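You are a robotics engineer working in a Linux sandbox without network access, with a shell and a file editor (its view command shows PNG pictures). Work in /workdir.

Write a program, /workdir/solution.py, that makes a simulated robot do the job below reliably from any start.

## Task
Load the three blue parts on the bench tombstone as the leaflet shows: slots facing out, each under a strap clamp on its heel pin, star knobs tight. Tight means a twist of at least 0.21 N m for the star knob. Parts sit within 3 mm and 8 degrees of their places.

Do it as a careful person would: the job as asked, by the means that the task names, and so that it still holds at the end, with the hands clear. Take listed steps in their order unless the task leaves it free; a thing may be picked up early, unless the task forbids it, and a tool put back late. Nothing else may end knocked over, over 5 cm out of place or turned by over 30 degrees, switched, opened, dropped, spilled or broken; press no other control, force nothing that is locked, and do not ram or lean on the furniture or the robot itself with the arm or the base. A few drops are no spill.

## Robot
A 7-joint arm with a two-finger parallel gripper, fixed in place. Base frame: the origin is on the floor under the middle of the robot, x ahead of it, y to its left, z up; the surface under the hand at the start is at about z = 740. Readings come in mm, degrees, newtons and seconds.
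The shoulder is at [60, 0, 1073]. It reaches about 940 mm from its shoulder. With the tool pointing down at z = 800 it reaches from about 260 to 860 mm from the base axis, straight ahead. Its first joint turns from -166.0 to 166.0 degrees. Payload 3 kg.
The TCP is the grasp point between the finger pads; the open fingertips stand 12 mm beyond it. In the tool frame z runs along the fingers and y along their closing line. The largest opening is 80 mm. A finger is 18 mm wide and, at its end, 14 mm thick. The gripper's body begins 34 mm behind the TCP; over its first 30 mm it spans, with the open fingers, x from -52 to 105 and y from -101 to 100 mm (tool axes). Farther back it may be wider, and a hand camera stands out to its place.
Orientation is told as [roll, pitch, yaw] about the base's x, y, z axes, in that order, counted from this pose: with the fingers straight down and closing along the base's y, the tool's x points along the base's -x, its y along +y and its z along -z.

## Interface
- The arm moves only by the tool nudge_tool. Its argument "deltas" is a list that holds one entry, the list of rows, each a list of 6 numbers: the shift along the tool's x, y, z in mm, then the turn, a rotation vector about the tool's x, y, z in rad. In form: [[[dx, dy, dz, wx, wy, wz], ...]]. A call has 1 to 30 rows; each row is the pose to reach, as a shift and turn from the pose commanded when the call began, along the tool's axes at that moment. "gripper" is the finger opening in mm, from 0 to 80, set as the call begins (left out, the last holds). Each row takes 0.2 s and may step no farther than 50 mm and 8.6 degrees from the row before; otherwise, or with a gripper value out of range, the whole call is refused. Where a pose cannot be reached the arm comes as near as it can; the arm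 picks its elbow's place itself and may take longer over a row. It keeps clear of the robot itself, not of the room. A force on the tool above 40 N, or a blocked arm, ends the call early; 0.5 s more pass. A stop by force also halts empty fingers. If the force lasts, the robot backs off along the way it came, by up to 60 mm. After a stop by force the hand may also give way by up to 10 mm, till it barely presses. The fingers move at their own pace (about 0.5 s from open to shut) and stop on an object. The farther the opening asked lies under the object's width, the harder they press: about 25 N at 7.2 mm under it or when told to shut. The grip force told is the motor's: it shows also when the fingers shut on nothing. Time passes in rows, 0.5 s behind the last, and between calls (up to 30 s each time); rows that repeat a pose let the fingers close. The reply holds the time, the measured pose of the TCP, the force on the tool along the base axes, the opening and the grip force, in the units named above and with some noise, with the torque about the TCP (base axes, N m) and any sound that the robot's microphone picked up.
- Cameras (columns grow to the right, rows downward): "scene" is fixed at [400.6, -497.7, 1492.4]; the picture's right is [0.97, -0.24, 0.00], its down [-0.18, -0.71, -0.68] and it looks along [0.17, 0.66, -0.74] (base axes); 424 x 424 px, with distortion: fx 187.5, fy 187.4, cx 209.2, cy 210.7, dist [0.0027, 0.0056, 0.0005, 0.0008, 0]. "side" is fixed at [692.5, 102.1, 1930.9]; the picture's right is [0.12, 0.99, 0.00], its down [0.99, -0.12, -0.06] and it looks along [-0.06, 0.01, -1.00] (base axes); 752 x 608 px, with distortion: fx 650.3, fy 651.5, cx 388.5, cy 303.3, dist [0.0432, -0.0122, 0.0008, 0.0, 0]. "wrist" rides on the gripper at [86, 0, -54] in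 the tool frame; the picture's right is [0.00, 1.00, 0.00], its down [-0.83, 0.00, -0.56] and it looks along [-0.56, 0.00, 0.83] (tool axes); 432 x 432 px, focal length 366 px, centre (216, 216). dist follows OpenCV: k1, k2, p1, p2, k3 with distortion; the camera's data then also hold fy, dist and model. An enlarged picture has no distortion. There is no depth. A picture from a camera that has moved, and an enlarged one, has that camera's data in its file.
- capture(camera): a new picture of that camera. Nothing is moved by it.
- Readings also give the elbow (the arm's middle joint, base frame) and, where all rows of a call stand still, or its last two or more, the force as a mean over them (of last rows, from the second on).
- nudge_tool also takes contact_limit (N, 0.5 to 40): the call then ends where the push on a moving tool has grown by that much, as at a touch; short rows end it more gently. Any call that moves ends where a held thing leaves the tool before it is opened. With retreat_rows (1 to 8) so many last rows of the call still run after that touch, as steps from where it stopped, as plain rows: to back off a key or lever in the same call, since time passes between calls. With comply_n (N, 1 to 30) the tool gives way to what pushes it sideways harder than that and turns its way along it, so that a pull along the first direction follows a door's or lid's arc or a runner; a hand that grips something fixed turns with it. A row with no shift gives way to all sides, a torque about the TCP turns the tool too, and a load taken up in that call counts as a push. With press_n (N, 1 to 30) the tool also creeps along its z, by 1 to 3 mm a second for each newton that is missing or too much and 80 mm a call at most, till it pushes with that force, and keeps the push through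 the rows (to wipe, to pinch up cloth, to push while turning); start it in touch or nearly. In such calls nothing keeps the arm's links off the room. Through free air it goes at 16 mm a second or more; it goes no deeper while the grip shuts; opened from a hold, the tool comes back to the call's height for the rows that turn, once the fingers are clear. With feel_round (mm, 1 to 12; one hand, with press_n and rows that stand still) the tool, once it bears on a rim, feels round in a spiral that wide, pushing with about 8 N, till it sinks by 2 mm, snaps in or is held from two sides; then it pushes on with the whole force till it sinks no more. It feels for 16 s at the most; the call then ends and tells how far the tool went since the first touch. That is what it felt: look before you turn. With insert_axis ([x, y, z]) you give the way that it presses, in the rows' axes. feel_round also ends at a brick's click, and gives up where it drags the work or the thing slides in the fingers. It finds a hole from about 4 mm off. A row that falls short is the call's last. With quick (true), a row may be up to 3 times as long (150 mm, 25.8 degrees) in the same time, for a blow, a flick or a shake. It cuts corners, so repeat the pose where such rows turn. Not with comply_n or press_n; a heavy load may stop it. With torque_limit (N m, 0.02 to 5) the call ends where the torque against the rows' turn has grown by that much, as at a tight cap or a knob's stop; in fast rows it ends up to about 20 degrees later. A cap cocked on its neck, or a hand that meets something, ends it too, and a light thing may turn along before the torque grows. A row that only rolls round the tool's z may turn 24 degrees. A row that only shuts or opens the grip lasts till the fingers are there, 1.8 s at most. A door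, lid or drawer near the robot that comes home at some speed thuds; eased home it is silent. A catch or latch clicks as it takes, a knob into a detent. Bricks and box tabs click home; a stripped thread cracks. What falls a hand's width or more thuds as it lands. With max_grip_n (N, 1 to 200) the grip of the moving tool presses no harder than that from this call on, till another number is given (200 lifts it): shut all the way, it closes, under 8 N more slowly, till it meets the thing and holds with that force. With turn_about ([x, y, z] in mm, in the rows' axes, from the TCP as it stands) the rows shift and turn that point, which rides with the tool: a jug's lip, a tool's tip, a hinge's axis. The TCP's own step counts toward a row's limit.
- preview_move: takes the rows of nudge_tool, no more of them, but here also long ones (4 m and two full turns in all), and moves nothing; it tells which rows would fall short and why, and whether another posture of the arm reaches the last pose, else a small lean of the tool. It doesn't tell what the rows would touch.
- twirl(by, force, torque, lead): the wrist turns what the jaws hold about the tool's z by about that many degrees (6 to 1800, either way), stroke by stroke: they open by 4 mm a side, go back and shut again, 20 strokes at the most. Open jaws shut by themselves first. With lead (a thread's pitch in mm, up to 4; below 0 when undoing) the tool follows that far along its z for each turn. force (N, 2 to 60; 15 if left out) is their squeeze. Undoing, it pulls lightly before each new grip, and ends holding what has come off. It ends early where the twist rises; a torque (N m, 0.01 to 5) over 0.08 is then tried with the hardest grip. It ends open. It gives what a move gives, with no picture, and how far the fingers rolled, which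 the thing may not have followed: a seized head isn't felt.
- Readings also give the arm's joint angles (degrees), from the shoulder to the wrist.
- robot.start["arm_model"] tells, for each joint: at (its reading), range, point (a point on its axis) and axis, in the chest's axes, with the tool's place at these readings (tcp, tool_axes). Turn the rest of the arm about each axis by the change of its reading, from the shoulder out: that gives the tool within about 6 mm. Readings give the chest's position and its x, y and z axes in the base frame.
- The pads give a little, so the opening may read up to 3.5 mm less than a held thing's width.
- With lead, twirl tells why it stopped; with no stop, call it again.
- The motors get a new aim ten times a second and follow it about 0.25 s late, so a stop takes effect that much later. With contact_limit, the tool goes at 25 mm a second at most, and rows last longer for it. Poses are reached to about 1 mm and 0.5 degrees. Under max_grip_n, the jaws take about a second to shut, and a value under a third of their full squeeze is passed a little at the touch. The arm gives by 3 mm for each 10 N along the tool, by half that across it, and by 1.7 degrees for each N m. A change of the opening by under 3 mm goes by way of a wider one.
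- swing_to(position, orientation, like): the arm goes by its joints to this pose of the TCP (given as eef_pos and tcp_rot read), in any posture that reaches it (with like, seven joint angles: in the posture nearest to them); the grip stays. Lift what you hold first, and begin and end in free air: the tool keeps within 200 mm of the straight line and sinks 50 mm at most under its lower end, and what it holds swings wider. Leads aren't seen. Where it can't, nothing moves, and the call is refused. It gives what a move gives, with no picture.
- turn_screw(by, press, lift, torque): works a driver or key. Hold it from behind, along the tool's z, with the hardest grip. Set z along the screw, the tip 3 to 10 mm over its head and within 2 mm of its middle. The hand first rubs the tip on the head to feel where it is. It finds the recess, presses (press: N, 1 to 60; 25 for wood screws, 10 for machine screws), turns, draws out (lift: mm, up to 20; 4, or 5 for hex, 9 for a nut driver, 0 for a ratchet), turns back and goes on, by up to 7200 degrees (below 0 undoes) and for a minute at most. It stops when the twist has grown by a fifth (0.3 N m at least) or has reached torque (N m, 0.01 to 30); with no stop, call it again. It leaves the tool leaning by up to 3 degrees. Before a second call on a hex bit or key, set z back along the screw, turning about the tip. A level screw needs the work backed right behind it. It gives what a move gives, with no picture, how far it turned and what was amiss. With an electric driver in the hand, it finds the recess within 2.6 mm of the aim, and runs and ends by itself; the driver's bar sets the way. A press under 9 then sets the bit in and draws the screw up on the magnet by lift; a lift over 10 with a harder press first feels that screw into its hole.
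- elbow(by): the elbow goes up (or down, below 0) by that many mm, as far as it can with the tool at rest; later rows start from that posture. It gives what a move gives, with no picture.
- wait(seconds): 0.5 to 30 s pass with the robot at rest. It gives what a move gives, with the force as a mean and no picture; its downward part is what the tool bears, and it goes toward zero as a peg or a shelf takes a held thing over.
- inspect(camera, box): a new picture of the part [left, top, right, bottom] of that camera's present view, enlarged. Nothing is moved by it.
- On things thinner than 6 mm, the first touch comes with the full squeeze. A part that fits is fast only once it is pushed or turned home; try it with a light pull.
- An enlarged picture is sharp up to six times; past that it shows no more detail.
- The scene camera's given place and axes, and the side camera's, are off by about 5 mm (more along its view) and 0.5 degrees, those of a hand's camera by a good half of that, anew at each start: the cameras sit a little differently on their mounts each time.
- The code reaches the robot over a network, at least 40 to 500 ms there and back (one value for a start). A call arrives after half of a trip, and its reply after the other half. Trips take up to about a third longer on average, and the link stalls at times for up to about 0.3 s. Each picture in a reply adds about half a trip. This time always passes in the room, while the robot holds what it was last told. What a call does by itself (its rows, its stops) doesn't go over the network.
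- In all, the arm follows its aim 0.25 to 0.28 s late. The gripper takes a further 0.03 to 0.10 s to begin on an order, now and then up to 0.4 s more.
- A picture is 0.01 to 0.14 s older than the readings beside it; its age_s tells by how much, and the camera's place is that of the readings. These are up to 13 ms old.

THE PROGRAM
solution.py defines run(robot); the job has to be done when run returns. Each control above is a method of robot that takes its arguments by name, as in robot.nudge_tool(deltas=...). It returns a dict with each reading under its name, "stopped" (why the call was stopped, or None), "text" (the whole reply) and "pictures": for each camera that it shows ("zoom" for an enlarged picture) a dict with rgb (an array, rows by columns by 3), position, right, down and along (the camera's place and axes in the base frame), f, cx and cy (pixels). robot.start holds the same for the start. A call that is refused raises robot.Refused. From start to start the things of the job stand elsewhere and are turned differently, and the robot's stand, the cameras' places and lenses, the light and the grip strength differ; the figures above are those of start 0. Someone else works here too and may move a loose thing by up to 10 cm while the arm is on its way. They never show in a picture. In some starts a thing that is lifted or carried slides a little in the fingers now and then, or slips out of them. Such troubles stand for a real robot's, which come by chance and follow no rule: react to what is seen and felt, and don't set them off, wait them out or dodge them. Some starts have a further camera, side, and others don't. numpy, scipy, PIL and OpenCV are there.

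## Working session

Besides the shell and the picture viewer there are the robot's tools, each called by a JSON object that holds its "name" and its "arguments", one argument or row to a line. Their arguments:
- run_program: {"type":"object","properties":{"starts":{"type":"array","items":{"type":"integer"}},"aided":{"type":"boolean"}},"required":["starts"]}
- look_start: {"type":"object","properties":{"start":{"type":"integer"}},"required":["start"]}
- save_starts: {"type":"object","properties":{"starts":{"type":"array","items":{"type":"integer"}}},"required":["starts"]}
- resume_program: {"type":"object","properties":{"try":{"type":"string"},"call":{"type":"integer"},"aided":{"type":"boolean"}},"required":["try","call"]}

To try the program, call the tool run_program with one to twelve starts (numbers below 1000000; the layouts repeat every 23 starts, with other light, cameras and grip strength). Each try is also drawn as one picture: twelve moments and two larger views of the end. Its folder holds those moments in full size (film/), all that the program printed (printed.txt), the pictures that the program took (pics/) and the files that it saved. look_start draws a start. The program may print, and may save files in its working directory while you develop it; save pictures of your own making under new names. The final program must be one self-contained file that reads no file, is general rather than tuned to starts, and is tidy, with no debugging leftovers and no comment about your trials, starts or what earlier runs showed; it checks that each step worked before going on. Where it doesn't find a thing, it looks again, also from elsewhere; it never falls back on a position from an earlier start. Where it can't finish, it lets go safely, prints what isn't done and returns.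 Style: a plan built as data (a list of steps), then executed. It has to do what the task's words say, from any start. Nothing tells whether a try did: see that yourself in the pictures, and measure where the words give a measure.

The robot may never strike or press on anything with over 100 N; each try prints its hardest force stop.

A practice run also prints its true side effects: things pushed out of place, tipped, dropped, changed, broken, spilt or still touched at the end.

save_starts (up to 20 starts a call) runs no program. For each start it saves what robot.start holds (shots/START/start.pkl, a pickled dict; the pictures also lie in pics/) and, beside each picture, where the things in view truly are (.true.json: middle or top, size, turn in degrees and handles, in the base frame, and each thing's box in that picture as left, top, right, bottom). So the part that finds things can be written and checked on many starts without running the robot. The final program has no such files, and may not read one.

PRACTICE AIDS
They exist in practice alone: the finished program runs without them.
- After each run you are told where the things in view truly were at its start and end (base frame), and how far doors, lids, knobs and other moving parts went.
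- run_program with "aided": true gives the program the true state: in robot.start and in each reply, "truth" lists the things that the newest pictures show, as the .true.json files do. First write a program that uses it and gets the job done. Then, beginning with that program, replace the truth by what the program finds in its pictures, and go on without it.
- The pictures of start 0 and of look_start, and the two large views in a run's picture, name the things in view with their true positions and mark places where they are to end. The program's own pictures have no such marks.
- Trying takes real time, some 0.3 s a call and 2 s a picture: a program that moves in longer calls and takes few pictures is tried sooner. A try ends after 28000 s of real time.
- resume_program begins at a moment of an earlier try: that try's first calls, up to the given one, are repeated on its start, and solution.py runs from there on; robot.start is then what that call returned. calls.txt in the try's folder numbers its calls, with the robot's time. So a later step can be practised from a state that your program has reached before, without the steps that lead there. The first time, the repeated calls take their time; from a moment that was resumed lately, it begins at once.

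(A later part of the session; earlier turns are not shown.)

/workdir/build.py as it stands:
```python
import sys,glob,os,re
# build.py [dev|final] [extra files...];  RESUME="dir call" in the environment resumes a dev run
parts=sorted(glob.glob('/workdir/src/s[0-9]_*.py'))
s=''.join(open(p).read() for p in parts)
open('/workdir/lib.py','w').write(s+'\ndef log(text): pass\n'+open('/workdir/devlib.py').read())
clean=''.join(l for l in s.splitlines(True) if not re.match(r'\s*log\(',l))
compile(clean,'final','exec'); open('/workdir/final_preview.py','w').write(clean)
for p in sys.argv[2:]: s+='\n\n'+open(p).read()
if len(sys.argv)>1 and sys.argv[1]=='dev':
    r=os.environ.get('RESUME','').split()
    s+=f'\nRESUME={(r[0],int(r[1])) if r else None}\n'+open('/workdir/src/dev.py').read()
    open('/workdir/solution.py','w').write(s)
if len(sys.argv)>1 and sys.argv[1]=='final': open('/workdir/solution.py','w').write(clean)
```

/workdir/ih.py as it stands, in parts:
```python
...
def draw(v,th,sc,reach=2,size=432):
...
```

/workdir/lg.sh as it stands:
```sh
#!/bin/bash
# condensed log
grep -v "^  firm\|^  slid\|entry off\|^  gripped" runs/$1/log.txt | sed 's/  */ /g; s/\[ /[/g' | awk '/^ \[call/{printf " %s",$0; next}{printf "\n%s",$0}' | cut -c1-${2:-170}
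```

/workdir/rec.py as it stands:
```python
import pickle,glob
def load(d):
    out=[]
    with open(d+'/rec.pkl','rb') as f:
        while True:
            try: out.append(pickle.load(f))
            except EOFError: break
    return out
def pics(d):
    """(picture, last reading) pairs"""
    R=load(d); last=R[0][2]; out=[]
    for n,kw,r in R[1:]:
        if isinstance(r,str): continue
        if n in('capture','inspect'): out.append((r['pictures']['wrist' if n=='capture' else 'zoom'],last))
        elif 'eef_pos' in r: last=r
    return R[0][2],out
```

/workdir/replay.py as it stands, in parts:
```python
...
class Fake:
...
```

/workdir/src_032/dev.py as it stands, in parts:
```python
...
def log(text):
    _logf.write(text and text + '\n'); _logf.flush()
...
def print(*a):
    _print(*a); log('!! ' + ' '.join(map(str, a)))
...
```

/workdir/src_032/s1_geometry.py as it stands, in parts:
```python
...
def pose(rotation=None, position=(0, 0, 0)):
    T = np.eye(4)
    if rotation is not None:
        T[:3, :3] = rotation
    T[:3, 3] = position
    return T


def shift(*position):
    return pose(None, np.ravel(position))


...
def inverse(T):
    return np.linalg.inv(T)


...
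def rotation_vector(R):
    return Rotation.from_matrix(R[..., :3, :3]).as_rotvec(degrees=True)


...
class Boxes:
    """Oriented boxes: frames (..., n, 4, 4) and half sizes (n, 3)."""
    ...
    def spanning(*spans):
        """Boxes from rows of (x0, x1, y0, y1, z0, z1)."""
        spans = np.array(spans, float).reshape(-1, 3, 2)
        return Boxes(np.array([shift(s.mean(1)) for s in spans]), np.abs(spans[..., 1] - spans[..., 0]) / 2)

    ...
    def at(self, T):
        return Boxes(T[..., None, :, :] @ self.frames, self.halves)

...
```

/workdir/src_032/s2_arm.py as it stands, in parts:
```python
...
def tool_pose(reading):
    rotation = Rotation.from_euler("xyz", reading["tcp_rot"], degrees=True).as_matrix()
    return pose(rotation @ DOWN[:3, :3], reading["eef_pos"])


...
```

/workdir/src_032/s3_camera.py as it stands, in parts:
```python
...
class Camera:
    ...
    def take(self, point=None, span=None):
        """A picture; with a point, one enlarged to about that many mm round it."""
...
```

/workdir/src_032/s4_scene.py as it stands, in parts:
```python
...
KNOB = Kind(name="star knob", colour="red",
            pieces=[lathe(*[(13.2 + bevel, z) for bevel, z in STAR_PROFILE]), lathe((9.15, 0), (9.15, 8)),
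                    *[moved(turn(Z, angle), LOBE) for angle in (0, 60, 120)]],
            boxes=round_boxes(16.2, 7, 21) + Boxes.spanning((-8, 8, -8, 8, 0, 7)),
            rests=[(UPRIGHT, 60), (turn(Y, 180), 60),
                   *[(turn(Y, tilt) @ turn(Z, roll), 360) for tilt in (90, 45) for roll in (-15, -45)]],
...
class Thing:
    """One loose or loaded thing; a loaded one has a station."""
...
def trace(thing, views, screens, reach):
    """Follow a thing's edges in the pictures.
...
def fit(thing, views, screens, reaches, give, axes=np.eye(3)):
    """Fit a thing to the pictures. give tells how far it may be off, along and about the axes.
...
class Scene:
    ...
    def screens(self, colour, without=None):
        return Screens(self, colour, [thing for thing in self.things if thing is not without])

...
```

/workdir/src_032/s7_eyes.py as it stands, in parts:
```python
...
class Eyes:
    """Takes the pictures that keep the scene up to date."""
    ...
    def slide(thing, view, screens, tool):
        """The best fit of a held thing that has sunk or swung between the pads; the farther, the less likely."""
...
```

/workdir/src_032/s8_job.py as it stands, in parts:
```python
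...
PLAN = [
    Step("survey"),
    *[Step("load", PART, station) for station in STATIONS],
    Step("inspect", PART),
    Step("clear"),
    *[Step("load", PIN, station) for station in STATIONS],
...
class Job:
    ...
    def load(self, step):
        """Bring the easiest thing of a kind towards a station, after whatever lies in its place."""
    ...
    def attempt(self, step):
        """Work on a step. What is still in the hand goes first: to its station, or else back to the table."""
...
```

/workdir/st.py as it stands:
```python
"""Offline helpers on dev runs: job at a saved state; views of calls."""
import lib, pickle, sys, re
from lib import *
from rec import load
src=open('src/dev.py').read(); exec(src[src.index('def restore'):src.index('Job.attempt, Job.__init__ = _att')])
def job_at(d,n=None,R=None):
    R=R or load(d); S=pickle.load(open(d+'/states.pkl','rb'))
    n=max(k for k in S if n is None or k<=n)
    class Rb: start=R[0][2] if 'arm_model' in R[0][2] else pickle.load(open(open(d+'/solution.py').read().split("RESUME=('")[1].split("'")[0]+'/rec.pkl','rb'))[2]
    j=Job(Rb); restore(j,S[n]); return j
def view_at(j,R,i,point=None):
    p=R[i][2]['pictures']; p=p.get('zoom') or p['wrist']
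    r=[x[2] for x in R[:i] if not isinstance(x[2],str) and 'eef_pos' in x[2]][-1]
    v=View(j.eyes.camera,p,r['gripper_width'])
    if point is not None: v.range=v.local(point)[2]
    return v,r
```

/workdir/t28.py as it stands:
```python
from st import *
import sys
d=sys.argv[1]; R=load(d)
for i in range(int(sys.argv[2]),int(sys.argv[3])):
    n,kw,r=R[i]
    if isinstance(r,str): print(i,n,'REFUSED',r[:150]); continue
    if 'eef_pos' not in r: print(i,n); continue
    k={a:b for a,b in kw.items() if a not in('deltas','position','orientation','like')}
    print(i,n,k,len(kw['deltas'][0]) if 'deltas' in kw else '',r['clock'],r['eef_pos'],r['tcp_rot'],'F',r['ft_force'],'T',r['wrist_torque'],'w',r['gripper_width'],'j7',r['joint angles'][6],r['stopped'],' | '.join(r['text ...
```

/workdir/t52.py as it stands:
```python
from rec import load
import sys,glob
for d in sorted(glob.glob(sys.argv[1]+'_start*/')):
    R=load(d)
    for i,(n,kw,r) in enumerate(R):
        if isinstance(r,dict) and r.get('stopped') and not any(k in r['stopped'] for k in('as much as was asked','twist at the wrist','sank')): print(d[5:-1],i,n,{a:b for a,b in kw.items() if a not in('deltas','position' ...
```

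```bash
cd /workdir && export OMP_NUM_THREADS=1 OPENBLAS_NUM_THREADS=1; sed -i "s/'twist at the wrist','sank'/'twist at the wrist','sank','torque grew'/" t52.py; python3 t28.py runs/032_start161 323 367 | sed 's/chest axes.*//; s/the force on the tool changed.*/CONTACT/' | cut -c1-190; echo; python3 t28.py runs/032_start171 307 320 | sed 's/chest axes.*//; s/.insert_axis[^}]*//' | cut -c1-220
```

```text
323 inspect
324 swing_to {}  654.2 [447.6, -175.6, 786.9] [0.0, -0.1, 14.6] F [-0.9, 1.0, 0.4] T [-0.03, -0.01, -0.02] w 41.0 j7 -39.7 None 
325 nudge_tool {'contact_limit': 5.0} 11 657.0 [448.0, -175.0, 755.7] [0.0, -0.1, 14.6] F [-0.1, 0.0, -0.1] T [-0.02, -0.02, 0.03] w 41.0 j7 -39.6 None 
326 nudge_tool {'gripper': 29.0} 3 658.6 [447.9, -174.9, 755.7] [0.0, -0.1, 14.6] F [0.3, -0.4, -0.6] T [-0.05, 0.01, 0.0] w 30.7 j7 -39.6 None 
327 nudge_tool {'gripper': 0.0} 3 659.8 [447.9, -174.9, 755.7] [0.0, -0.1, 14.6] F [1.0, 0.4, -0.1] T [-0.02, -0.01, -0.02] w 30.4 j7 -39.6 None 
328 nudge_tool {} 9 662.2 [447.6, -174.7, 885.1] [0.0, -0.1, 14.6] F [-0.1, 0.7, -0.9] T [0.01, 0.01, 0.01] w 29.9 j7 -39.0 None 
329 swing_to {}  663.6 [447.4, -174.6, 1005.2] [0.0, 0.0, 14.6] F [-0.5, 0.6, 0.1] T [-0.01, -0.01, 0.01] w 29.9 j7 -38.6 None 
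330 swing_to {}  667.1 [666.2, 109.6, 972.0] [0.1, 0.0, 164.6] F [-0.6, -0.3, 0.4] T [0.02, -0.03, 0.01] w 29.9 j7 -154.3 None 
331 inspect
332 nudge_tool {'contact_limit': 5.0} 3 668.8 [666.1, 110.0, 955.6] [0.0, -0.2, 165.1] F [-0.8, -0.3, 0.9] T [0.05, -0.02, -0.04] w 30.2 j7 -154.9 stopped in row 3: CONTACT
333 nudge_tool {} 2 669.8 [666.1, 110.0, 955.6] [0.0, -0.2, 165.1] F [-0.4, 0.4, -1.2] T [0.04, -0.05, -0.01] w 30.2 j7 -154.9 None 
334 nudge_tool {} 1 670.8 [665.9, 109.1, 965.7] [0.1, -0.3, 165.1] F [0.1, -0.4, -0.4] T [0.02, 0.01, 0.0] w 30.2 j7 -155.0 None 
335 swing_to {}  671.6 [666.2, 109.9, 971.8] [0.1, -0.3, 165.2] F [-0.5, -0.9, -0.5] T [0.01, -0.01, -0.01] w 30.2 j7 -154.9 None 
336 inspect
337 nudge_tool {'contact_limit': 5.0} 3 673.4 [666.0, 110.0, 955.7] [0.0, -0.2, 165.1] F [0.8, -0.3, 0.1] T [0.05, 0.0, -0.01] w 30.2 j7 -154.8 stopped in row 3: CONTACT
338 nudge_tool {} 2 674.4 [666.0, 110.0, 955.7] [0.0, -0.2, 165.1] F [0.6, 0.1, 0.5] T [-0.01, -0.01, 0.01] w 30.2 j7 -154.8 None 
339 nudge_tool {} 1 675.4 [665.6, 111.4, 965.1] [0.1, -0.3, 165.2] F [0.7, -0.4, -0.5] T [0.02, 0.01, -0.01] w 30.2 j7 -154.7 None 
340 swing_to {}  676.2 [665.9, 109.3, 971.9] [0.0, -0.2, 165.1] F [1.1, -0.6, -1.2] T [0.0, 0.03, 0.0] w 30.2 j7 -154.9 None 
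341 inspect
342 nudge_tool {'contact_limit': 5.0} 3 678.0 [665.9, 110.1, 955.8] [0.0, -0.2, 165.1] F [0.2, 0.1, 0.5] T [0.01, 0.01, -0.02] w 30.2 j7 -154.7 stopped in row 3: CONTACT
343 nudge_tool {} 2 679.0 [665.9, 110.1, 955.8] [0.0, -0.2, 165.1] F [0.0, -0.6, -0.5] T [-0.03, 0.0, -0.01] w 30.2 j7 -154.7 None 
344 nudge_tool {} 1 679.8 [666.4, 110.1, 968.2] [-0.1, 0.0, 165.1] F [0.0, -0.1, 2.6] T [0.0, -0.03, -0.01] w 30.2 j7 -154.7 None 
345 swing_to {}  680.8 [666.6, 109.8, 1006.1] [-0.1, 0.0, 165.2] F [0.7, 0.5, 0.0] T [0.07, -0.03, 0.01] w 30.2 j7 -154.7 None 
346 swing_to {}  684.2 [611.4, -147.1, 941.9] [-0.1, 0.0, 30.1] F [0.2, -0.1, -0.6] T [0.03, -0.02, -0.02] w 30.2 j7 -45.3 None 
347 swing_to {}  687.5 [450.7, -330.4, 885.4] [0.1, 0.0, -104.7] F [-0.2, -1.2, -0.9] T [0.02, 0.04, 0.01] w 30.2 j7 63.8 None 
348 inspect
349 nudge_tool {'contact_limit': 5.0} 12 693.3 [449.2, -329.4, 770.3] [0.1, 0.0, -105.2] F [-0.4, -0.3, 0.7] T [-0.01, -0.02, -0.02] w 30.2 j7 64.4 stopped in row 12: CONTACT
350 nudge_tool {} 2 694.3 [449.2, -329.4, 770.3] [0.1, 0.0, -105.2] F [-0.2, 0.4, 0.7] T [0.02, -0.03, 0.01] w 30.2 j7 64.4 None 
351 nudge_tool {} 8 696.5 [449.7, -329.2, 890.2] [0.0, 0.0, -105.2] F [0.1, -0.4, -0.6] T [0.0, 0.0, 0.0] w 30.2 j7 64.5 None 
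352 swing_to {}  697.4 [449.3, -330.2, 885.4] [0.1, 0.0, -105.2] F [-0.2, 0.4, -0.6] T [0.01, -0.01, 0.01] w 30.2 j7 64.3 None 
353 inspect
354 nudge_tool {'contact_limit': 5.0} 12 703.2 [449.8, -330.0, 770.3] [0.1, 0.0, -105.2] F [0.2, 0.5, -0.6] T [-0.04, -0.02, -0.01] w 30.2 j7 64.5 stopped in row 12: CONTACT
355 nudge_tool {} 2 704.2 [449.8, -330.1, 770.3] [0.1, 0.0, -105.2] F [-0.8, -0.1, 0.3] T [0.0, 0.0, 0.02] w 30.2 j7 64.5 None 
356 nudge_tool {} 8 706.4 [449.0, -330.5, 888.3] [0.0, 0.0, -105.2] F [-0.1, 0.6, 0.5] T [-0.04, 0.0, 0.02] w 30.2 j7 64.3 None 
357 swing_to {}  707.3 [450.6, -330.3, 885.7] [0.0, 0.0, -105.2] F [-0.2, 0.5, -0.7] T [0.03, 0.02, 0.02] w 30.2 j7 64.5 None 
358 inspect
359 nudge_tool {'contact_limit': 5.0} 12 713.0 [449.4, -331.0, 770.2] [0.1, 0.0, -105.2] F [-0.5, -0.3, 0.5] T [0.02, 0.02, -0.01] w 30.2 j7 64.4 stopped in row 12: CONTACT
360 nudge_tool {} 2 714.0 [449.4, -331.0, 770.2] [0.1, 0.0, -105.2] F [-0.2, 0.4, 0.8] T [-0.03, 0.02, 0.02] w 30.2 j7 64.4 None 
361 nudge_tool {} 9 716.5 [449.9, -329.5, 890.1] [0.1, 0.0, -105.2] F [0.4, -0.8, 0.2] T [0.04, 0.03, 0.01] w 30.2 j7 64.5 None 
362 nudge_tool {'contact_limit': 5.0} 30 723.0 [449.8, -329.9, 772.7] [0.1, 0.0, -105.1] F [-0.3, 0.6, 0.2] T [0.01, 0.0, -0.04] w 30.2 j7 64.3 None 
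363 nudge_tool {'contact_limit': 5.0} 8 724.1 [449.8, -330.8, 770.2] [0.1, 0.0, -105.2] F [-0.4, 0.4, 1.4] T [-0.01, 0.03, 0.03] w 30.2 j7 64.2 stopped in row 3: CONTACT
364 nudge_tool {} 1 724.9 [449.9, -330.8, 770.3] [0.1, 0.0, -105.2] F [0.3, 0.1, 0.2] T [0.04, -0.03, 0.02] w 30.2 j7 64.2 None 
365 nudge_tool {'gripper': 38.4} 3 726.3 [450.5, -329.8, 770.1] [0.1, 0.0, -105.2] F [0.2, 0.7, 0.0] T [-0.02, -0.02, 0.01] w 37.8 j7 64.3 None 
366 nudge_tool {} 8 728.5 [450.8, -328.5, 879.3] [0.1, 0.0, -105.2] F [0.1, 0.1, -0.1] T [0.01, 0.01, 0.02] w 37.8 j7 64.6 None 

307 swing_to {}  704.0 [531.9, 102.9, 878.3] [0.0, 0.3, -19.9] F [0.1, -0.7, 0.7] T [-0.02, -0.01, -0.05] w 0.0 j7 31.8 None 
308 nudge_tool {'contact_limit': 5.0} 10 708.5 [531.4, 101.6, 782.9] [0.0, 0.3, -19.9] F [0.0, 0.4, -1.0] T [0.03, -0.03, -0.02] w 0.0 j7 30.9 None 
309 inspect
310 swing_to {}  709.7 [532.6, 101.5, 782.7] [0.0, 0.3, -20.4] F [-1.0, 0.3, 0.9] T [0.0, 0.0, -0.01] w 0.0 j7 31.3 None 
311 nudge_tool {'contact_limit': 5.0} 15 713.0 [532.1, 101.8, 768.4] [0.0, 0.2, -20.4] F [0.2, -0.9, 0.8] T [0.0, 0.02, -0.03] w 0.0 j7 31.2 stopped in row 13: the force on the tool changed by as much as was asked; the c
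312 nudge_tool {'press_n': 10, } 5 714.7 [532.3, 101.9, 768.4] [0.0, 0.0, -20.4] F [-3.6, -0.6, 10.1] T [0.0, 0.04, -0.01] w 0.0 j7 31.4 None 
313 nudge_tool {'press_n': 10, } 11 716.0 [531.7, 104.0, 768.2] [0.0, -0.1, -17.8] F [-1.9, -0.7, 2.8] T [-0.01, -0.01, 0.03] w 0.0 j7 29.7 stopped in row 3: the force on the tool passed its limit at 40 N (the readings a
314 nudge_tool {} 1 716.9 [531.9, 103.9, 768.2] [0.0, -0.1, -17.9] F [-0.4, 0.0, -0.5] T [0.07, -0.02, 0.01] w 0.0 j7 29.7 None 
315 nudge_tool {} 8 719.3 [532.1, 102.7, 878.9] [0.0, -0.1, -17.9] F [0.7, -0.1, 0.2] T [-0.01, 0.03, 0.01] w 0.0 j7 30.0 None stops so far: 1, the hardest at 40 N
316 swing_to {}  721.5 [490.5, 176.1, 973.9] [-0.1, 4.2, -60.3] F [-0.8, -0.1, 0.3] T [0.0, 0.0, 0.02] w 0.0 j7 77.2 None 
317 inspect
318 swing_to {}  725.6 [433.4, 21.6, 951.2] [0.2, -7.9, 40.1] F [0.5, 0.4, -0.7] T [-0.02, 0.01, 0.0] w 0.0 j7 -44.7 None 
319 inspect
```

```bash
cd /workdir && export OMP_NUM_THREADS=1 OPENBLAS_NUM_THREADS=1; cat t33.py; cat st.py; cat ih.py; cat t45.py; for d in runs/03[12]_*; do echo -n "$(basename $d):$(grep -c 'in hand: not in sight' $d/log.txt) "; done
```

```text
from rec import load
import numpy as np, cv2, sys
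from PIL import Image
R=load(sys.argv[1]); ims=[]
for i in range(int(sys.argv[2]),int(sys.argv[3])):
    if R[i][0] in('inspect','capture'):
        p=R[i][2]['pictures']; p=p.get('zoom') or p['wrist']; ims.append(cv2.resize(p['rgb'],(700,700),interpolation=cv2.INTER_CUBIC))
print(len(ims))
while len(ims)%2: ims.append(ims[0]*0)
Image.fromarray(np.vstack([np.hstack(ims[i:i+2]) for i in range(0,len(ims),2)])).save('v/t33.png')
"""Offline helpers on dev runs: job at a saved state; views of calls."""
import lib, pickle, sys, re
from lib import *
from rec import load
src=open('src/dev.py').read(); exec(src[src.index('def restore'):src.index('Job.attempt, Job.__init__ = _att')])
def job_at(d,n=None,R=None):
    R=R or load(d); S=pickle.load(open(d+'/states.pkl','rb'))
    n=max(k for k in S if n is None or k<=n)
    class Rb: start=R[0][2] if 'arm_model' in R[0][2] else pickle.load(open(open(d+'/solution.py').read().split("RESUME=('")[1].split("'")[0]+'/rec.pkl','rb'))[2]
    j=Job(Rb); restore(j,S[n]); return j
def view_at(j,R,i,point=None):
    p=R[i][2]['pictures']; p=p.get('zoom') or p['wrist']
    r=[x[2] for x in R[:i] if not isinstance(x[2],str) and 'eef_pos' in x[2]][-1]
    v=View(j.eyes.camera,p,r['gripper_width'])
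    if point is not None: v.range=v.local(point)[2]
    return v,r
from lib import *
import lib, pickle
K={k.name:k for k in KINDS}
def items(kind):
    out=[]
    for r in pickle.load(open('v/inhand2.pkl','rb')):
        if r['kind']!=kind.name: continue
        class C: pass
        c=C(); c.correction,c.bias,c.white=r['camera']
        sc=Scene(); sc.bench=r['bench']; sc.leaflet=Boxes(*r['leaflet']); sc.things=[Thing(K[n],p,s) for n,p,s in r['things']]
        th=Thing(kind,r['tool']@r['first'])
        v=View(c,r['pic'],r['opening']); v.range=v.local(th.middle)[2]
        out.append((v,th,sc,r))
    return out
def draw(v,th,sc,reach=2,size=432):
    s=v.scale(th.middle); im=(255*(v.rgb.clip(0,255)/255)**0.6).astype(np.uint8)[...,::-1].copy(); k=size/im.shape[0]; im=cv2.resize(im,(size,size),interpolation=cv2.INTER_CUBIC)
    P,N=v.outline(th.pieces,max(2*s,2)); px=v.project(P)
    seen=v.sees(P,sc.before)&(v.sample(sc.unclear(v),px+2*N)<.5)
    m,hh=v.border(th.kind.colour,px,N,max(reach*s,2))
    for p,n_,mm,ok,h_ in zip(px,N,m,seen,hh):
        cv2.circle(im,tuple((p*k-.5).round().astype(int)),1,(0,255,0) if ok else (0,0,255),-1)
        if ok and h_: cv2.circle(im,tuple(((p+mm*n_)*k-.5).round().astype(int)),1,(255,255,255),-1)
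    return im
from ih import *
import sys, lib
kind={'s':STRAP,'p':PART,'n':PIN,'k':KNOB}[sys.argv[1]]
I=items(kind); seen=set(); stats={}
class Cam:
    def take(s,*a): return s.v
class A: pass
for i,(v,th,sc,r) in enumerate(I):
    if (r['d'],r['n']) in seen: continue
    seen.add((r['d'],r['n']))
    e=Eyes.__new__(Eyes); e.scene=sc; e.camera=Cam(); e.camera.v=v; e.pilot=A(); e.pilot.arm=A(); e.pilot.arm.tool=r['tool']
    import copy; scr=sc.screens(kind.colour); sc.screens=lambda c:copy.copy(scr)
    row=[]; base=None
    for name,P in (('0',np.eye(4)),('z5',shift(0,0,-5)),('z2',shift(0,0,-2.5)),('r8',turn(Y,8)),('r-8',turn(Y,-8)),('z6r5',shift(1,0,-6)@turn(Y,-5)),('x3',shift(3,0,0))):
        res=e.in_hand(Thing(kind,P@r['first']))
        if res is None: row.append('None'); stats.setdefault(name,[]).append((99,99)); continue
        ref=r['first'] if base is None else base
        ch=inverse(ref)@res.pose; err=(np.hypot(*ch[:2,3]),ch[2,3],rotation_vector(ch)[1])
        if base is None: base=res.pose
        stats.setdefault(name,[]).append((err[0],abs(err[2])))
        row.append('.' if err[0]<1.2 and abs(err[2])<3 else '%s(%.1f,%.1f,%.0f)'%(name,*err))
    if any(x!='.' for x in row[:3]): print(i,r['d'][5:],*row)
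for k,s in stats.items(): s=np.array(s); print(k,'median',np.median(s,0).round(2),'bad',((s[:,0]>1.2)|(s[:,1]>3)).sum(),'of',len(s))
031_start141:0 031_start142:0 031_start143:0 031_start145:4 031_start149:0 031_start150:0 031_start151:0 031_start154:2 031_start155:0 031_start156:2 031_start159:1 031_start160:0 032_start161:13 032_start162:0 032_start163:2 032_start167:0 032_start169:2 032_start170:0 032_start171:0 032_start175:0 032_start176:3 032_start180:2 032_start181:1 032_start182:0 
```

```bash
cd /workdir && sed -n 1,175p src/s3_camera.py
```

```text
# ---------------------------------------------------------------- pictures

COLOURS = {"blue": np.array([-1.0, 0, 1.0]), "gold": np.array([0, 1.8, -1.8]),
           "red": np.array([1.1, -1.6, 0.5]), "dark": np.full(3, -1 / 3)}


class View:
    """One picture of the wrist camera, with the tool's pose and opening at that time."""

    def __init__(self, camera, picture, opening, range_=None):
        self.camera = camera
        self.rgb = picture["rgb"].astype(np.float32)
        self.size = np.array(self.rgb.shape[1::-1])
        self.focal = picture["f"]
        self.centre = np.array([picture["cx"], picture["cy"]])
        axes = Rotation.from_matrix(np.c_[picture["right"], picture["down"], picture["along"]]).as_matrix()
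        self.told = pose(axes, picture["position"])
        self.opening = opening
        self.tints, self.purities = {}, {}
        self.place()
        self.range = range_ or max(self.eye[2] - TABLE_HEIGHT, 120)

    def place(self):
        """Work out the poses of tool and camera from the present calibration."""
        told = shift(self.camera.bias[:3]) @ turned_in_place(self.told, turn(self.camera.bias[3:]))
        self.tool = told @ inverse(CAMERA_MOUNT)
        self.frame = told @ self.camera.correction
        self.eye = self.frame[:3, 3]
        self.hand = fingers(self.opening).grown(1.5).at(self.tool)

    def local(self, points):
        return (points - self.eye) @ self.frame[:3, :3]

    def project(self, points):
        local = self.local(points)
        return self.centre + self.focal * local[..., :2] / np.maximum(local[..., 2:], 1)

    def rays(self, pixels):
        flat = (np.asarray(pixels, float) - self.centre) / self.focal
        return np.concatenate([flat, np.ones_like(flat[..., :1])], -1) @ self.frame[:3, :3].T

    def scale(self, point):
        """Pixels per mm at a point."""
        return self.focal / max(self.local(point)[2], 1)

    def shows(self, pixels, border=2):
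        return np.all((pixels > border) & (pixels < self.size - border), -1)

    def sees(self, points, boxes):
        """Which points are in the picture with none of the boxes or fingers before them."""
        seen = self.shows(self.project(points))
        seen[seen] = (boxes + self.hand).entries(self.eye, points[seen]) > 0.995
        return seen

    def tint(self, colour):
        """How much of a colour each pixel holds, counted from the bare table's brightness."""
        if colour not in self.tints:
            smooth = cv2.GaussianBlur(self.rgb, (0, 0), 0.6) / self.camera.white
            self.tints[colour] = smooth @ COLOURS[colour].astype(np.float32) / np.percentile(smooth.mean(2), 75)
        return self.tints[colour]

    def brightness(self):
        return 0.07 - self.tint("dark")

    def purity(self, colour):
        """About 1 where a pixel is of a colour, in light or in shade, and 0 where it isn't."""
        if colour not in self.purities:
            grey = self.brightness()
            if colour == "dark":
                width = int(45 * self.focal / self.range)
                around = cv2.morphologyEx(grey, cv2.MORPH_CLOSE, np.ones((width, width)))
                coloured = np.maximum.reduce([self.tint(other) for other in ("blue", "gold", "red")])
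                self.purities[colour] = 1.6 * (1 - grey / around) - 2 * np.maximum(coloured / grey - 0.15, 0)
            else:
                self.purities[colour] = self.tint(colour) / grey
        return self.purities[colour]

    def border(self, colour, pixels, normals, reach):
        """How far along each normal a patch of a colour ends, and whether it does end there."""
        purity = self.purity(colour)
        image = self.tint(colour) if colour == "dark" else np.clip(purity, 0, 1.1)
        miss, height = self.edges(image, pixels, normals, reach)
        sides = pixels + (miss + np.array([[-2.5], [2.5]]))[..., None] * normals
        inner, outer = self.sample(purity, sides)
        if colour != "dark":
            # Blur lets the brighter side of an edge spill over the darker one.
            miss += 0.6 * np.diff(np.log(self.sample(self.brightness(), sides)), axis=0)[0]
        return miss, (height > 0.03) & (inner > np.maximum(outer, 0) + 0.25)

    def sample(self, image, pixels):
        return map_coordinates(image, [pixels[..., 1] - 0.5, pixels[..., 0] - 0.5], order=1, mode="nearest")

    def edges(self, image, pixels, normals, reach, either_way=False):
        """How far along each normal the image falls most steeply, and by how much."""
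        step = max(0.5, reach / 10)
        offsets = np.arange(-np.ceil(reach / step) - 2, np.ceil(reach / step) + 3) * step
        line = pixels[:, None] + offsets[:, None] * normals[:, None]
        aside = normals[:, None, ::-1] * [1, -1]
        profile = self.sample(image, line + aside * np.array([-1, 0, 1])[:, None, None, None]).mean(0)
        fall = profile[:, :-2] - profile[:, 2:]
        if either_way:
            fall = np.abs(fall)
        peaks = (fall[:, 1:-1] >= fall[:, :-2]) & (fall[:, 1:-1] >= fall[:, 2:])
        best = np.argmax(peaks * fall[:, 1:-1] / (1 + (offsets[2:-2] / reach) ** 2), 1) + 1
        rows = np.arange(len(best))
        before, peak, after = fall[rows, best - 1], fall[rows, best], fall[rows, best + 1]
        fine = np.clip(0.5 * (before - after) / np.minimum(before - 2 * peak + after, -1e-6), -1, 1)
        height = np.where(peaks[rows, best - 1], peak + 0.5 * (before + after), 0)
        return offsets[best + 1] + step * fine, height

    def rates(self, points, normals):
        """How far each point's image moves along its normal per mm that the point moves."""
        local = self.local(points)
        across = np.c_[normals, -np.sum(normals * local[:, :2], 1) / local[:, 2]]
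        return self.focal / local[:, 2:] * across @ self.frame[:3, :3].T

    def outline(self, pieces, spacing):
        """Points on the outline of a body made of convex pieces, and the outward normals."""
        hulls = []
        for piece in pieces:
            flat = self.project(piece)
            order = cv2.convexHull(flat.astype(np.float32), returnPoints=False).ravel()
            if len(order) > 2:
                sides = np.roll(flat[order], -1, 0) - flat[order]
                hulls.append((piece[order], flat[order], unit(sides[:, ::-1] * [1, -1]), np.linalg.norm(sides, axis=1)))
        points, normals = [np.zeros((0, 3))], [np.zeros((0, 2))]
        for hull in hulls:
            corners, _, outward, lengths = hull
            ends = np.cumsum(lengths)
            along = np.arange(0.5, min(ends[-1] / spacing, 150)) * max(spacing, ends[-1] / 150)
            side = np.minimum(np.searchsorted(ends, along), len(ends) - 1)
            share = (ends[side] - along) / np.maximum(lengths[side], 1e-6)
            found = corners[(side + 1) % len(corners)] * (1 - share[:, None]) + corners[side] * share[:, None]
            beyond = self.project(found) + 0.3 * outward[side]
            free = np.ones(len(found), bool)
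            for other in hulls:
                if other is not hull:
                    free &= (beyond @ other[2].T - np.sum(other[1] * other[2], 1)).max(1) > 0
            points.append(found[free])
            normals.append(outward[side][free])
        return np.vstack(points), np.vstack(normals)

    def silhouette(self, pieces):
        mask = np.zeros(self.rgb.shape[:2], np.uint8)
        for piece in pieces:
            if self.local(piece)[:, 2].min() > 5:
                hull = cv2.convexHull((self.project(piece) - 0.5).astype(np.float32))
                cv2.fillConvexPoly(mask, np.round(hull * 8).astype(np.int32), 1, shift=3)
        return mask


class Camera:
    """The wrist camera. Its told pose is a little off, both on its mount and in the room."""

    def __init__(self, arm):
        self.arm = arm
        first = arm.robot.start["pictures"]["wrist"]
        self.focal, self.size = first["f"], first["rgb"].shape[0]
        self.correction = np.eye(4)
        self.bias = np.zeros(6)
        self.white = np.ones(3)
        self.misreadings = []

    def take(self, point=None, span=None):
        """A picture; with a point, one enlarged to about that many mm round it."""
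        box = range_ = None
        if point is not None:
            local = moved(inverse(self.arm.tool @ CAMERA_MOUNT @ self.correction), point)
            range_ = local[2]
            half = int(max(self.focal * span / range_, self.size / 5) / 2)
            if half < 0.42 * self.size:
                middle = np.clip(self.size / 2 + self.focal * local[:2] / local[2], half, self.size - half)
                box = np.r_[middle - half, middle + half].astype(int).tolist()
```

```bash
cd /workdir && export OMP_NUM_THREADS=1 OPENBLAS_NUM_THREADS=1; python3 build.py; cat > t53.py <<'E'
from st import *
from ih import draw
from PIL import Image
d='runs/032_start161'; R=load(d); ims=[]
for call,state in ((331,334),(348,349),(382,None)):
    if R[call][0]!='inspect':
        call=[i for i in range(call-3,call+6) if R[i][0]=='inspect'][-1]
    j=job_at(d,state or 334,R); held=j.hands.held
    r=[x[2] for x in R[:call] if not isinstance(x[2],str) and 'eef_pos' in x[2]][-1]; tool=tool_pose(r)
    th=Thing(KNOB,tool@held.pose); v,_=view_at(j,R,call,th.middle)
    sc=j.scene.screens('red'); sc.before+=Boxes.spanning((-120,-18,-60,60,-40,120)).at(tool)
    print(call,[len(trace(Thing(KNOB,shift(0,0,-s)@th.pose),[v],sc,2)[1]) for s in (0,4,9,15)])
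    f,s=Eyes.slide(th,v,sc,tool); print(s,(f.middle-th.middle).round(1))
    ims.append(draw(v,th,sc))
Image.fromarray(np.hstack(ims)[...,::-1]).save('v/t53.png')
E
python3 t53.py; for s in 031_start145 031_start154 031_start156 032_start163 032_start169 032_start176 032_start180; do ./lg.sh $s 100 | grep -B2 "in hand: not" | grep " at \[" | cut -c1-90; done
```

```text
331 [15, 30, 34, 40]
0.776060252679257 [ -0.2  -0.1 -14.2]
348 [17, 32, 38, 42]
0.7912660290269629 [ -0.1   0.3 -14.6]
382 [15, 28, 35, 40]
0.6668021550237759 [ 0.1 -0.  -0.7]
 heel pin at [612.8 -533.5 757. ] cost 1.0 lean 0 grasp [-0. 0. 32.]
 heel pin at [809.7 -235.9 757. ] cost 15.2 lean 38 grasp [-2.7 0. 16.4]
 strap clamp at [430.1 399.8 780.9] cost 2.3 lean 60 grasp [2. 0. 8.]
 strap clamp at [790.4 -439.9 748.3] cost 5.0 lean 23 grasp [-13.6 0. 16.8]
 heel pin at [757.4 -26.3 748.9] cost 9.6 lean 8 grasp [-6.9 0. 24.1]
 heel pin at [360.2 491.4 748.9] cost 5.7 lean 30 grasp [7.5 0. 27. ]
 heel pin at [535.6 -226.7 757. ] cost 1.0 lean 0 grasp [-0. 0. 32.]
 heel pin at [721.5 -123. 757. ] cost 1.2 lean 7 grasp [0.9 0. 31.9]
 heel pin at [424. -718.2 757. ] cost 1.2 lean 8 grasp [0.9 0. 31.9]
 heel pin at [663. -354.8 757. ] cost 1.5 lean 7 grasp [0.9 0. 31.9]
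 heel pin at [579.9 -552.4 757. ] cost 1.0 lean 0 grasp [-0. 0. 32.]
 heel pin at [143.3 -464.7 748.9] cost 6.2 lean 30 grasp [7.5 0. 27. ]
 heel pin at [865.2 -80.5 757. ] cost 1.2 lean 8 grasp [0.9 0. 31.9]
 star knob at [536.9 99.8 756.2] cost 34.3 lean 0 grasp [0. 0. 10.5]
 star knob at [451. -330.8 756.2] cost 6.7 lean 45 grasp [0. 0. 15.5]
 star knob at [795.2 159.9 750.5] cost 23.7 lean 8 grasp [0. 0. 15.5]
 heel pin at [547.4 -136. 757. ] cost 1.1 lean 0 grasp [-0. 0. 32.]
```

View /workdir/v/t53.png

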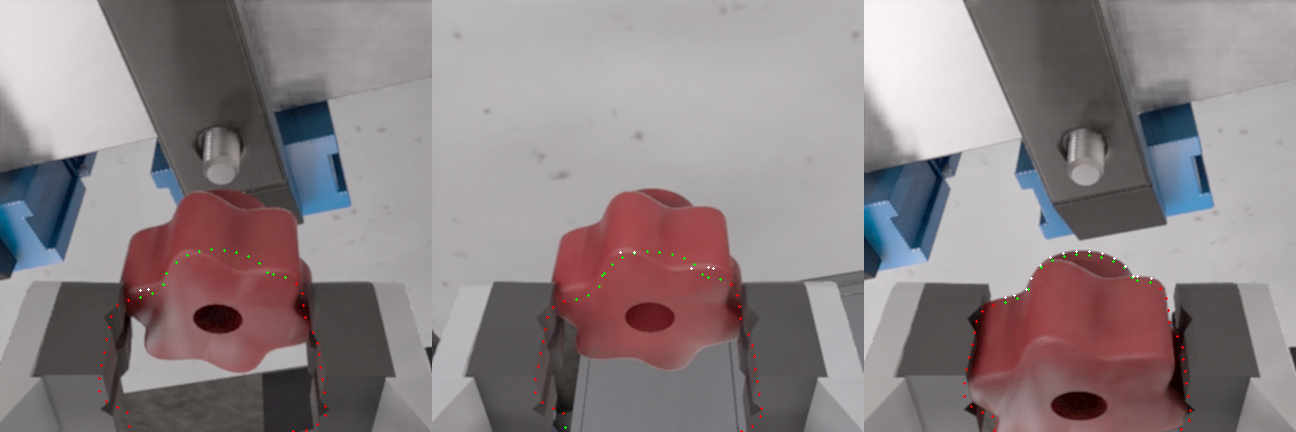

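```bash
cd /workdir && cat t37.py; cat replay.py; sed -n 175,200p src/s3_camera.py
```

```text
"""collect in-hand views by replaying attempts from the saved states"""
from st import *
import glob, replay, sys
from multiprocessing import Pool
def one(d):
    R=load(d); S=pickle.load(open(d+'/states.pkl','rb')); out=[]
    L=open(d+'/log.txt').read().splitlines()
    steps={}
    for a,b in zip(L,L[1:]):
        m=re.match(r'   \[call (\d+)\]',b)
        if m: steps[int(m[1])]=a.rsplit(' (',1)[0]
    for n in S:
        st=[s for s in PLAN if str(s)==steps.get(n)]
        if not st or st[0].action!='load' or S[n]['troubled']: continue
        j=job_at(d,n,R); f=replay.Fake.__new__(replay.Fake); f.R=R; f.start=R[0][2]; f.i=n+1; j.arm.robot=f
        first=[None]
        orig=j.eyes.in_hand
        def hook(held):
            if first[0] is None: first[0]=held.pose.copy()
            k=f.i; r=orig(held)
            p=R[k][2]['pictures']; p=p.get('zoom') or p['wrist']
            out.append(dict(d=d,n=n,k=k,kind=held.kind.name,first=first[0],held=held.pose.copy(),tool=j.arm.tool.copy(),opening=j.arm.opening,pic=p,
                camera=(j.eyes.camera.correction,j.eyes.camera.bias,j.eyes.camera.white),things=[(t.kind.name,t.pose.copy(),t.station) for t in j.scene.things],
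                bench=j.scene.bench,leaflet=(j.scene.leaflet.frames,j.scene.leaflet.halves),result=r and r.pose.copy()))
            return r
        j.eyes.in_hand=hook
        try: j.attempt(st[0])
        except (replay.End,Trouble) as e: pass
        except Exception as e: print(d,n,repr(e))
    return out
if __name__=='__main__':
    ds=sorted(glob.glob('runs/027_start*/'))+sorted(glob.glob('runs/026_start*/'))
    with Pool(4) as p: res=sum(p.map(one,[d[:-1] for d in ds]),[])
    pickle.dump(res,open('v/inhand2.pkl','wb')); print(len(res),{k.name:sum(r['kind']==k.name for r in res) for k in KINDS})
"""Replay a recorded run through the present lib up to the first differing call; hooks can capture data."""
import lib, pickle, sys, time
from rec import load
import numpy as np
class End(Exception): pass
class Fake:
    class Refused(Exception): pass
    def __init__(s,d,strict=False):
        s.R=load(d); s.start=s.R[0][2]; s.i=1
    def __getattr__(s,name):
        def f(**kw):
            if s.i>=len(s.R) or s.R[s.i][0]!=name: raise End(f'{s.i} {name}')
            r=s.R[s.i][2]; s.i+=1
            if isinstance(r,str): raise s.Refused(r)
            return r
        return f
                box = np.r_[middle - half, middle + half].astype(int).tolist()
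        if box:
            picture = self.arm.robot.inspect(camera="wrist", box=box)["pictures"]["zoom"]
        else:
            picture = self.arm.robot.capture(camera="wrist")["pictures"]["wrist"]
        view = View(self, picture, self.arm.opening, range_)
        expected = self.arm.tool @ CAMERA_MOUNT
        self.misreadings.append(np.r_[(expected - view.told)[:3, 3], rotation_vector(expected @ inverse(view.told))])
        return view

    def balance(self, views):
        """Take the room's bias from the tool's readings, and white from the grey bench."""
        self.bias = np.mean(self.misreadings, 0)
        pixels = np.vstack([view.rgb[::4, ::4].reshape(-1, 3) for view in views])
        grey = pixels.mean(1)
        bright = pixels[grey > np.percentile(grey, 50)]
        self.white = np.median(bright / bright.mean(1, keepdims=True), 0)
        for view in views:
            view.tints, view.purities = {}, {}
            view.place()


# ---------------------------------------------------------------- finding the tombstone

def guess_bench(view):
    """Match the plan of the tombstone's dark plates with a picture taken from above."""
```

```bash
cd /workdir && export OMP_NUM_THREADS=1 OPENBLAS_NUM_THREADS=1; cat > t54.py <<'E'
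"""what would the fits say where the held thing counted as not in sight?"""
from st import *
import glob, replay, sys
for d in [x[:-1] for a in sys.argv[1:] for x in sorted(glob.glob(a+'_start*/'))]:
    L=open(d+'/log.txt').read()
    if 'in hand: not in sight' not in L: continue
    R=load(d); S=pickle.load(open(d+'/states.pkl','rb'))
    B=re.split(r'^(.*) \(\d+ s\)\n   \[call (\d+)\]\n',L,flags=re.M)
    for name,n,body in zip(B[1::3],B[2::3],B[3::3]):
        n=int(n)
        if 'in hand: not in sight' not in body or S[n]['held']: continue
        st=[s for s in PLAN if str(s)==name][0]
        j=job_at(d,n,R); f=replay.Fake.__new__(replay.Fake); f.R=R; f.start=R[0][2]; f.i=n+1; j.arm.robot=f
        orig=j.eyes.in_hand
        def hook(held):
            k=f.i; tool=j.arm.tool; thing=Thing(held.kind,tool@held.pose); view=j.eyes.camera.take(thing.middle,2*thing.kind.radius+30); f.i=k
            sc=j.scene.screens(thing.kind.colour); sc.before+=Boxes.spanning((-120,-18,-60,60,-40,120)).at(tool)
            c=len(trace(thing,[view],sc,2)[1])
            if c<18:
                firm=fit(thing,[view],sc,(2,1.5,1),np.array([0.7,0.3,0.3,0.3,0.7,0.5]),tool[:3,:3]); slid=Eyes.slide(thing,view,sc,tool)
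                print(d[5:],k,held.kind.name[-4:],c,*[f"| {s:.2f} {((x.middle-thing.middle)@tool[:3,:3]).round(1)} {(rotation_vector(x.pose@inverse(thing.pose))@tool[:3,:3])[1]:.0f}" for x,s in (firm,slid)],re.findall(r'left \S+ early \S+',body)[:1],flush=True)
            return orig(held)
        j.eyes.in_hand=hook
        try: j.attempt(st)
        except (replay.End,Trouble) as e: pass
E
timeout 560 python3 t54.py runs/032 runs/031
```

```text
032_start161 136  pin 4 | 0.00 [0. 0. 0.] -0 | -0.00 [-0. -0. -0.] -0 ['left 1.5 early 2.0']
032_start161 158  pin 13 | 0.52 [0.1 0.1 0. ] -0 | 0.51 [0.1 0.1 0.1] -0 ['left 1.9 early 2.0']
032_start161 180  pin 15 | 0.36 [-0.5  0.1 -0.1] -0 | 0.55 [-1.7  0.2 -0. ] 0 ['left 2.0 early 2.0']
032_start161 331 knob 15 | 0.00 [0. 0. 0.] -0 | 0.78 [-0.2  0.1 14.2] 0 []
032_start161 382 knob 15 | 0.59 [0.4 0.  0.1] -0 | 0.67 [-0.  -0.   0.6] -0 ['left -0.1 early 0.0']
032_start161 433 knob 16 | 0.63 [ 0.  -0.1  0. ] -0 | 0.60 [-0.  -0.  -0.1] -4 ['left -1.1 early 0.0']
032_start161 480 knob 16 | 0.63 [0.2 0.  0.1] -0 | 0.67 [-0.2  0.   0.5] -0 []
032_start161 542 knob 15 | 0.56 [-0.3  0.1 -0.1] 0 | 0.68 [-1.1  0.1  0.3] -1 ['left -0.7 early 0.0']
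032_start163 185  pin 0 | 0.00 [0. 0. 0.] 0 | -0.00 [-0.  0.  0.] -0 ['left 2.5 early 2.0']
032_start163 207  pin 0 | 0.00 [0. 0. 0.] 0 | -0.00 [ 0.  0. -0.] -0 ['left 2.9 early 2.0']
032_start169 238  pin 0 | 0.00 [0. 0. 0.] 0 | -0.00 [-0. -0.  0.] 0 ['left 2.0 early 2.0']
032_start169 285  pin 14 | 0.54 [-0.3 -0.1 -0. ] 0 | 0.58 [-0.2 -0.   0.2] 2 ['left 6.6 early 7.0']
032_start176 173  pin 0 | 0.00 [0. 0. 0.] 0 | -0.00 [0. 0. 0.] 0 ['left 1.9 early 2.0']
032_start176 516 knob 17 | 0.55 [-0.1  0.1 -0. ] 0 | 0.71 [-3.7  0.2  3.7] 9 []
032_start176 537 knob 16 | 0.43 [-0.2  0.  -0. ] -0 | 0.48 [-1.3  0.   1.1] -4 []
032_start180 131 knob 15 | 0.63 [-0.3 -0.1 -0. ] 0 | 0.74 [-2.1 -0.1  1.5] -1 []
032_start180 197  pin 0 | 0.00 [0. 0. 0.] 0 | -0.00 [ 0.  0. -0.] 0 ['left 1.8 early 2.0']
032_start181 175  pin 5 | 0.00 [0. 0. 0.] 0 | -0.00 [-0. -0.  0.] 0 ['left 1.7 early 2.0']
031_start145 129  pin 13 | 0.52 [-0.2 -0.1 -0. ] -0 | 0.51 [-0.8 -0.   0.3] 0 ['left 14.7 early 2.0']
031_start145 176  pin 16 | 0.55 [0.1 0.  0. ] -0 | 0.57 [ 1.1  0.1 -0.3] -2 []
031_start145 336 lamp 10 | 0.69 [0.5 0.  0.2] -0 | 0.83 [0.2 0.  0.9] 0 ['left 0.0 early 0.0']
031_start145 373 lamp 0 | 0.00 [0. 0. 0.] -0 | -0.00 [0. 0. 0.] 0 ['left 0.3 early 0.0']
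031_start154 185  pin 17 | 0.68 [ 0.1  0.  -0. ] -0 | 0.73 [-2.4  0.   2. ] -3 []
031_start154 208  pin 15 | 0.59 [0. 0. 0.] 0 | 0.59 [-2.3  0.   1.5] -2 ['left 7.4 early 7.0']
031_start156 132  pin 0 | 0.00 [0. 0. 0.] -0 | -0.00 [0. 0. 0.] -0 ['left 2.4 early 2.0']
031_start156 177  pin 0 | 0.00 [0. 0. 0.] 0 | -0.00 [ 0. -0.  0.] 0 ['left 2.5 early 2.0']
```

```bash
cd /workdir && cat > t55.py <<'E'
import re,glob,sys
for d in [x for a in sys.argv[1:] for x in sorted(glob.glob(a+'_start*/'))]:
    L=open(d+'log.txt').read().splitlines(); kind=''
    for i,l in enumerate(L):
        m=re.match(r'  (blue part|heel pin|strap clamp|star knob) at ',l)
        if m: kind=m[1]
        if l.startswith('  firm'):
            f=float(l.split()[1]); s=float(L[i+1].split()[1])
            if s>f+(0.3 if kind=='heel pin' else 0.1):
                nxt=[x for x in L[i+2:i+8] if x.startswith(('  left','  staging','!!','  felt'))][:2]
                print(d[5:-1],kind[-4:],f,re.sub(r' +',' ',L[i+1]),'|',' '.join(x[:22].strip() for x in nxt))
E
python3 t55.py runs/031 runs/032 runs/029
```

```text
031_start141 knob 0.82  slid 0.96 [ 2.1 -0.02 -0.28] [-0. -0.7 0. ] | left -0.2 early 0.0
031_start142 knob 0.76  slid 0.96 [-0.59 -0.02 0.43] [-0. 3.8 0.1] | left -0.1 early 0.0
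031_start143 lamp 0.29  slid 0.67 [-1.73 0.11 5.23] [ 0. -0.1 0.3] | left 0.2 early 0.0 o
031_start143 knob 0.33  slid 0.53 [1.12 0.08 0.32] [-0. -1.4 0.2] | staging at [ 450. -3
031_start143 knob 0.0  slid 0.93 [0.28 0.17 4.05] [-0. -0.2 0. ] | left -0.5 early 0.0
031_start145  pin 0.38  slid 0.96 [ 0.28 -0.02 2.57] [ 0. 1. -0.] | left 1.8 early 2.0 o
031_start145 knob 0.0  slid 0.62 [1.65 0.04 3.78] [-0. 4.8 -0. ] | staging at [ 451. -4
031_start145 knob 0.7  slid 0.92 [-0.55 -0.06 0.09] [ 0. -4.1 -0. ] | staging at [ 451. -4
031_start149 knob 0.78  slid 0.90 [-1.08 0.18 1.38] [-0.1 -0.2 0. ] | staging at [380. 400
031_start149 knob 0.0  slid 0.83 [ 0.86 0.13 12.95] [-0. 0.5 0.1] | left -0.4 early 0.0
032_start161 lamp 0.57  slid 0.68 [ 0.07 0.03 -0.14] [ 0. -0.1 0.1] | left 0.2 early 0.0 o
032_start169 lamp 0.47  slid 0.88 [-0.55 0. 4.13] [-0. 1.3 0.1] | left 0.5 early 0.0 o
032_start169 knob 0.0  slid 0.93 [ 1.2 -0.01 4.14] [-0. 0.8 -0. ] | staging at [ 156. -4
032_start175 lamp 0.54  slid 0.85 [-0.4 0.01 3.83] [ 0. 1.4 -0.1] | left 0.5 early 0.0 o
032_start175 knob 0.0  slid 0.93 [ 1.5 -0.01 5.26] [ 0. -0. -0.] | left 0.6 early 0.0 o
032_start181 lamp 0.74  slid 0.89 [0.07 0.06 1.75] [0.1 1.1 0.4] | left 0.1 early 0.0 o
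032_start181 knob 0.66  slid 0.78 [ 0.59 -0.08 -1.11] [-0. -3.4 0. ] | left 0.2 early 0.0 o
032_start182 lamp 0.5  slid 0.89 [-0.77 -0.3 1.28] [-0.3 1. -1.3] | left 18.2 early 0.0 felt: left -1.5 off
029_start120 lamp 0.57  slid 0.86 [ 1.44 -0.3 0.06] [-0.1 2.1 -1.6] | left -0.2 early 0.0
029_start120 lamp 0.54  slid 0.81 [ 0.57 -0.26 -2.3 ] [-0. 1.6 -1. ] | left 1.3 early 0.0 o
029_start121 lamp 0.71  slid 0.83 [-0.13 0. 1.43] [ 0. 1.6 -0. ] | left 1.3 early 0.0 o
029_start121 knob 0.0  slid 0.94 [ 0.8 -0.04 2.82] [-0. -0.3 0.1] | left 0.6 early 0.0 o
029_start122  pin 0.4  slid 0.85 [-0.69 0. 2.85] [ -0. -14.1 -0.1] | staging at [445. 391
029_start124 lamp 0.75  slid 0.89 [-0.09 0.04 1.78] [0.1 1.4 0.2] | left -0.7 early 0.0
029_start124 lamp 0.63  slid 0.85 [-0.3 0.03 2.56] [0.1 0.9 0.2] | left -0.5 early 0.0
029_start134 lamp 0.56  slid 0.72 [-0.82 0.04 2.84] [ 0. -1. 0.4] | left -0.8 early 0.0
```

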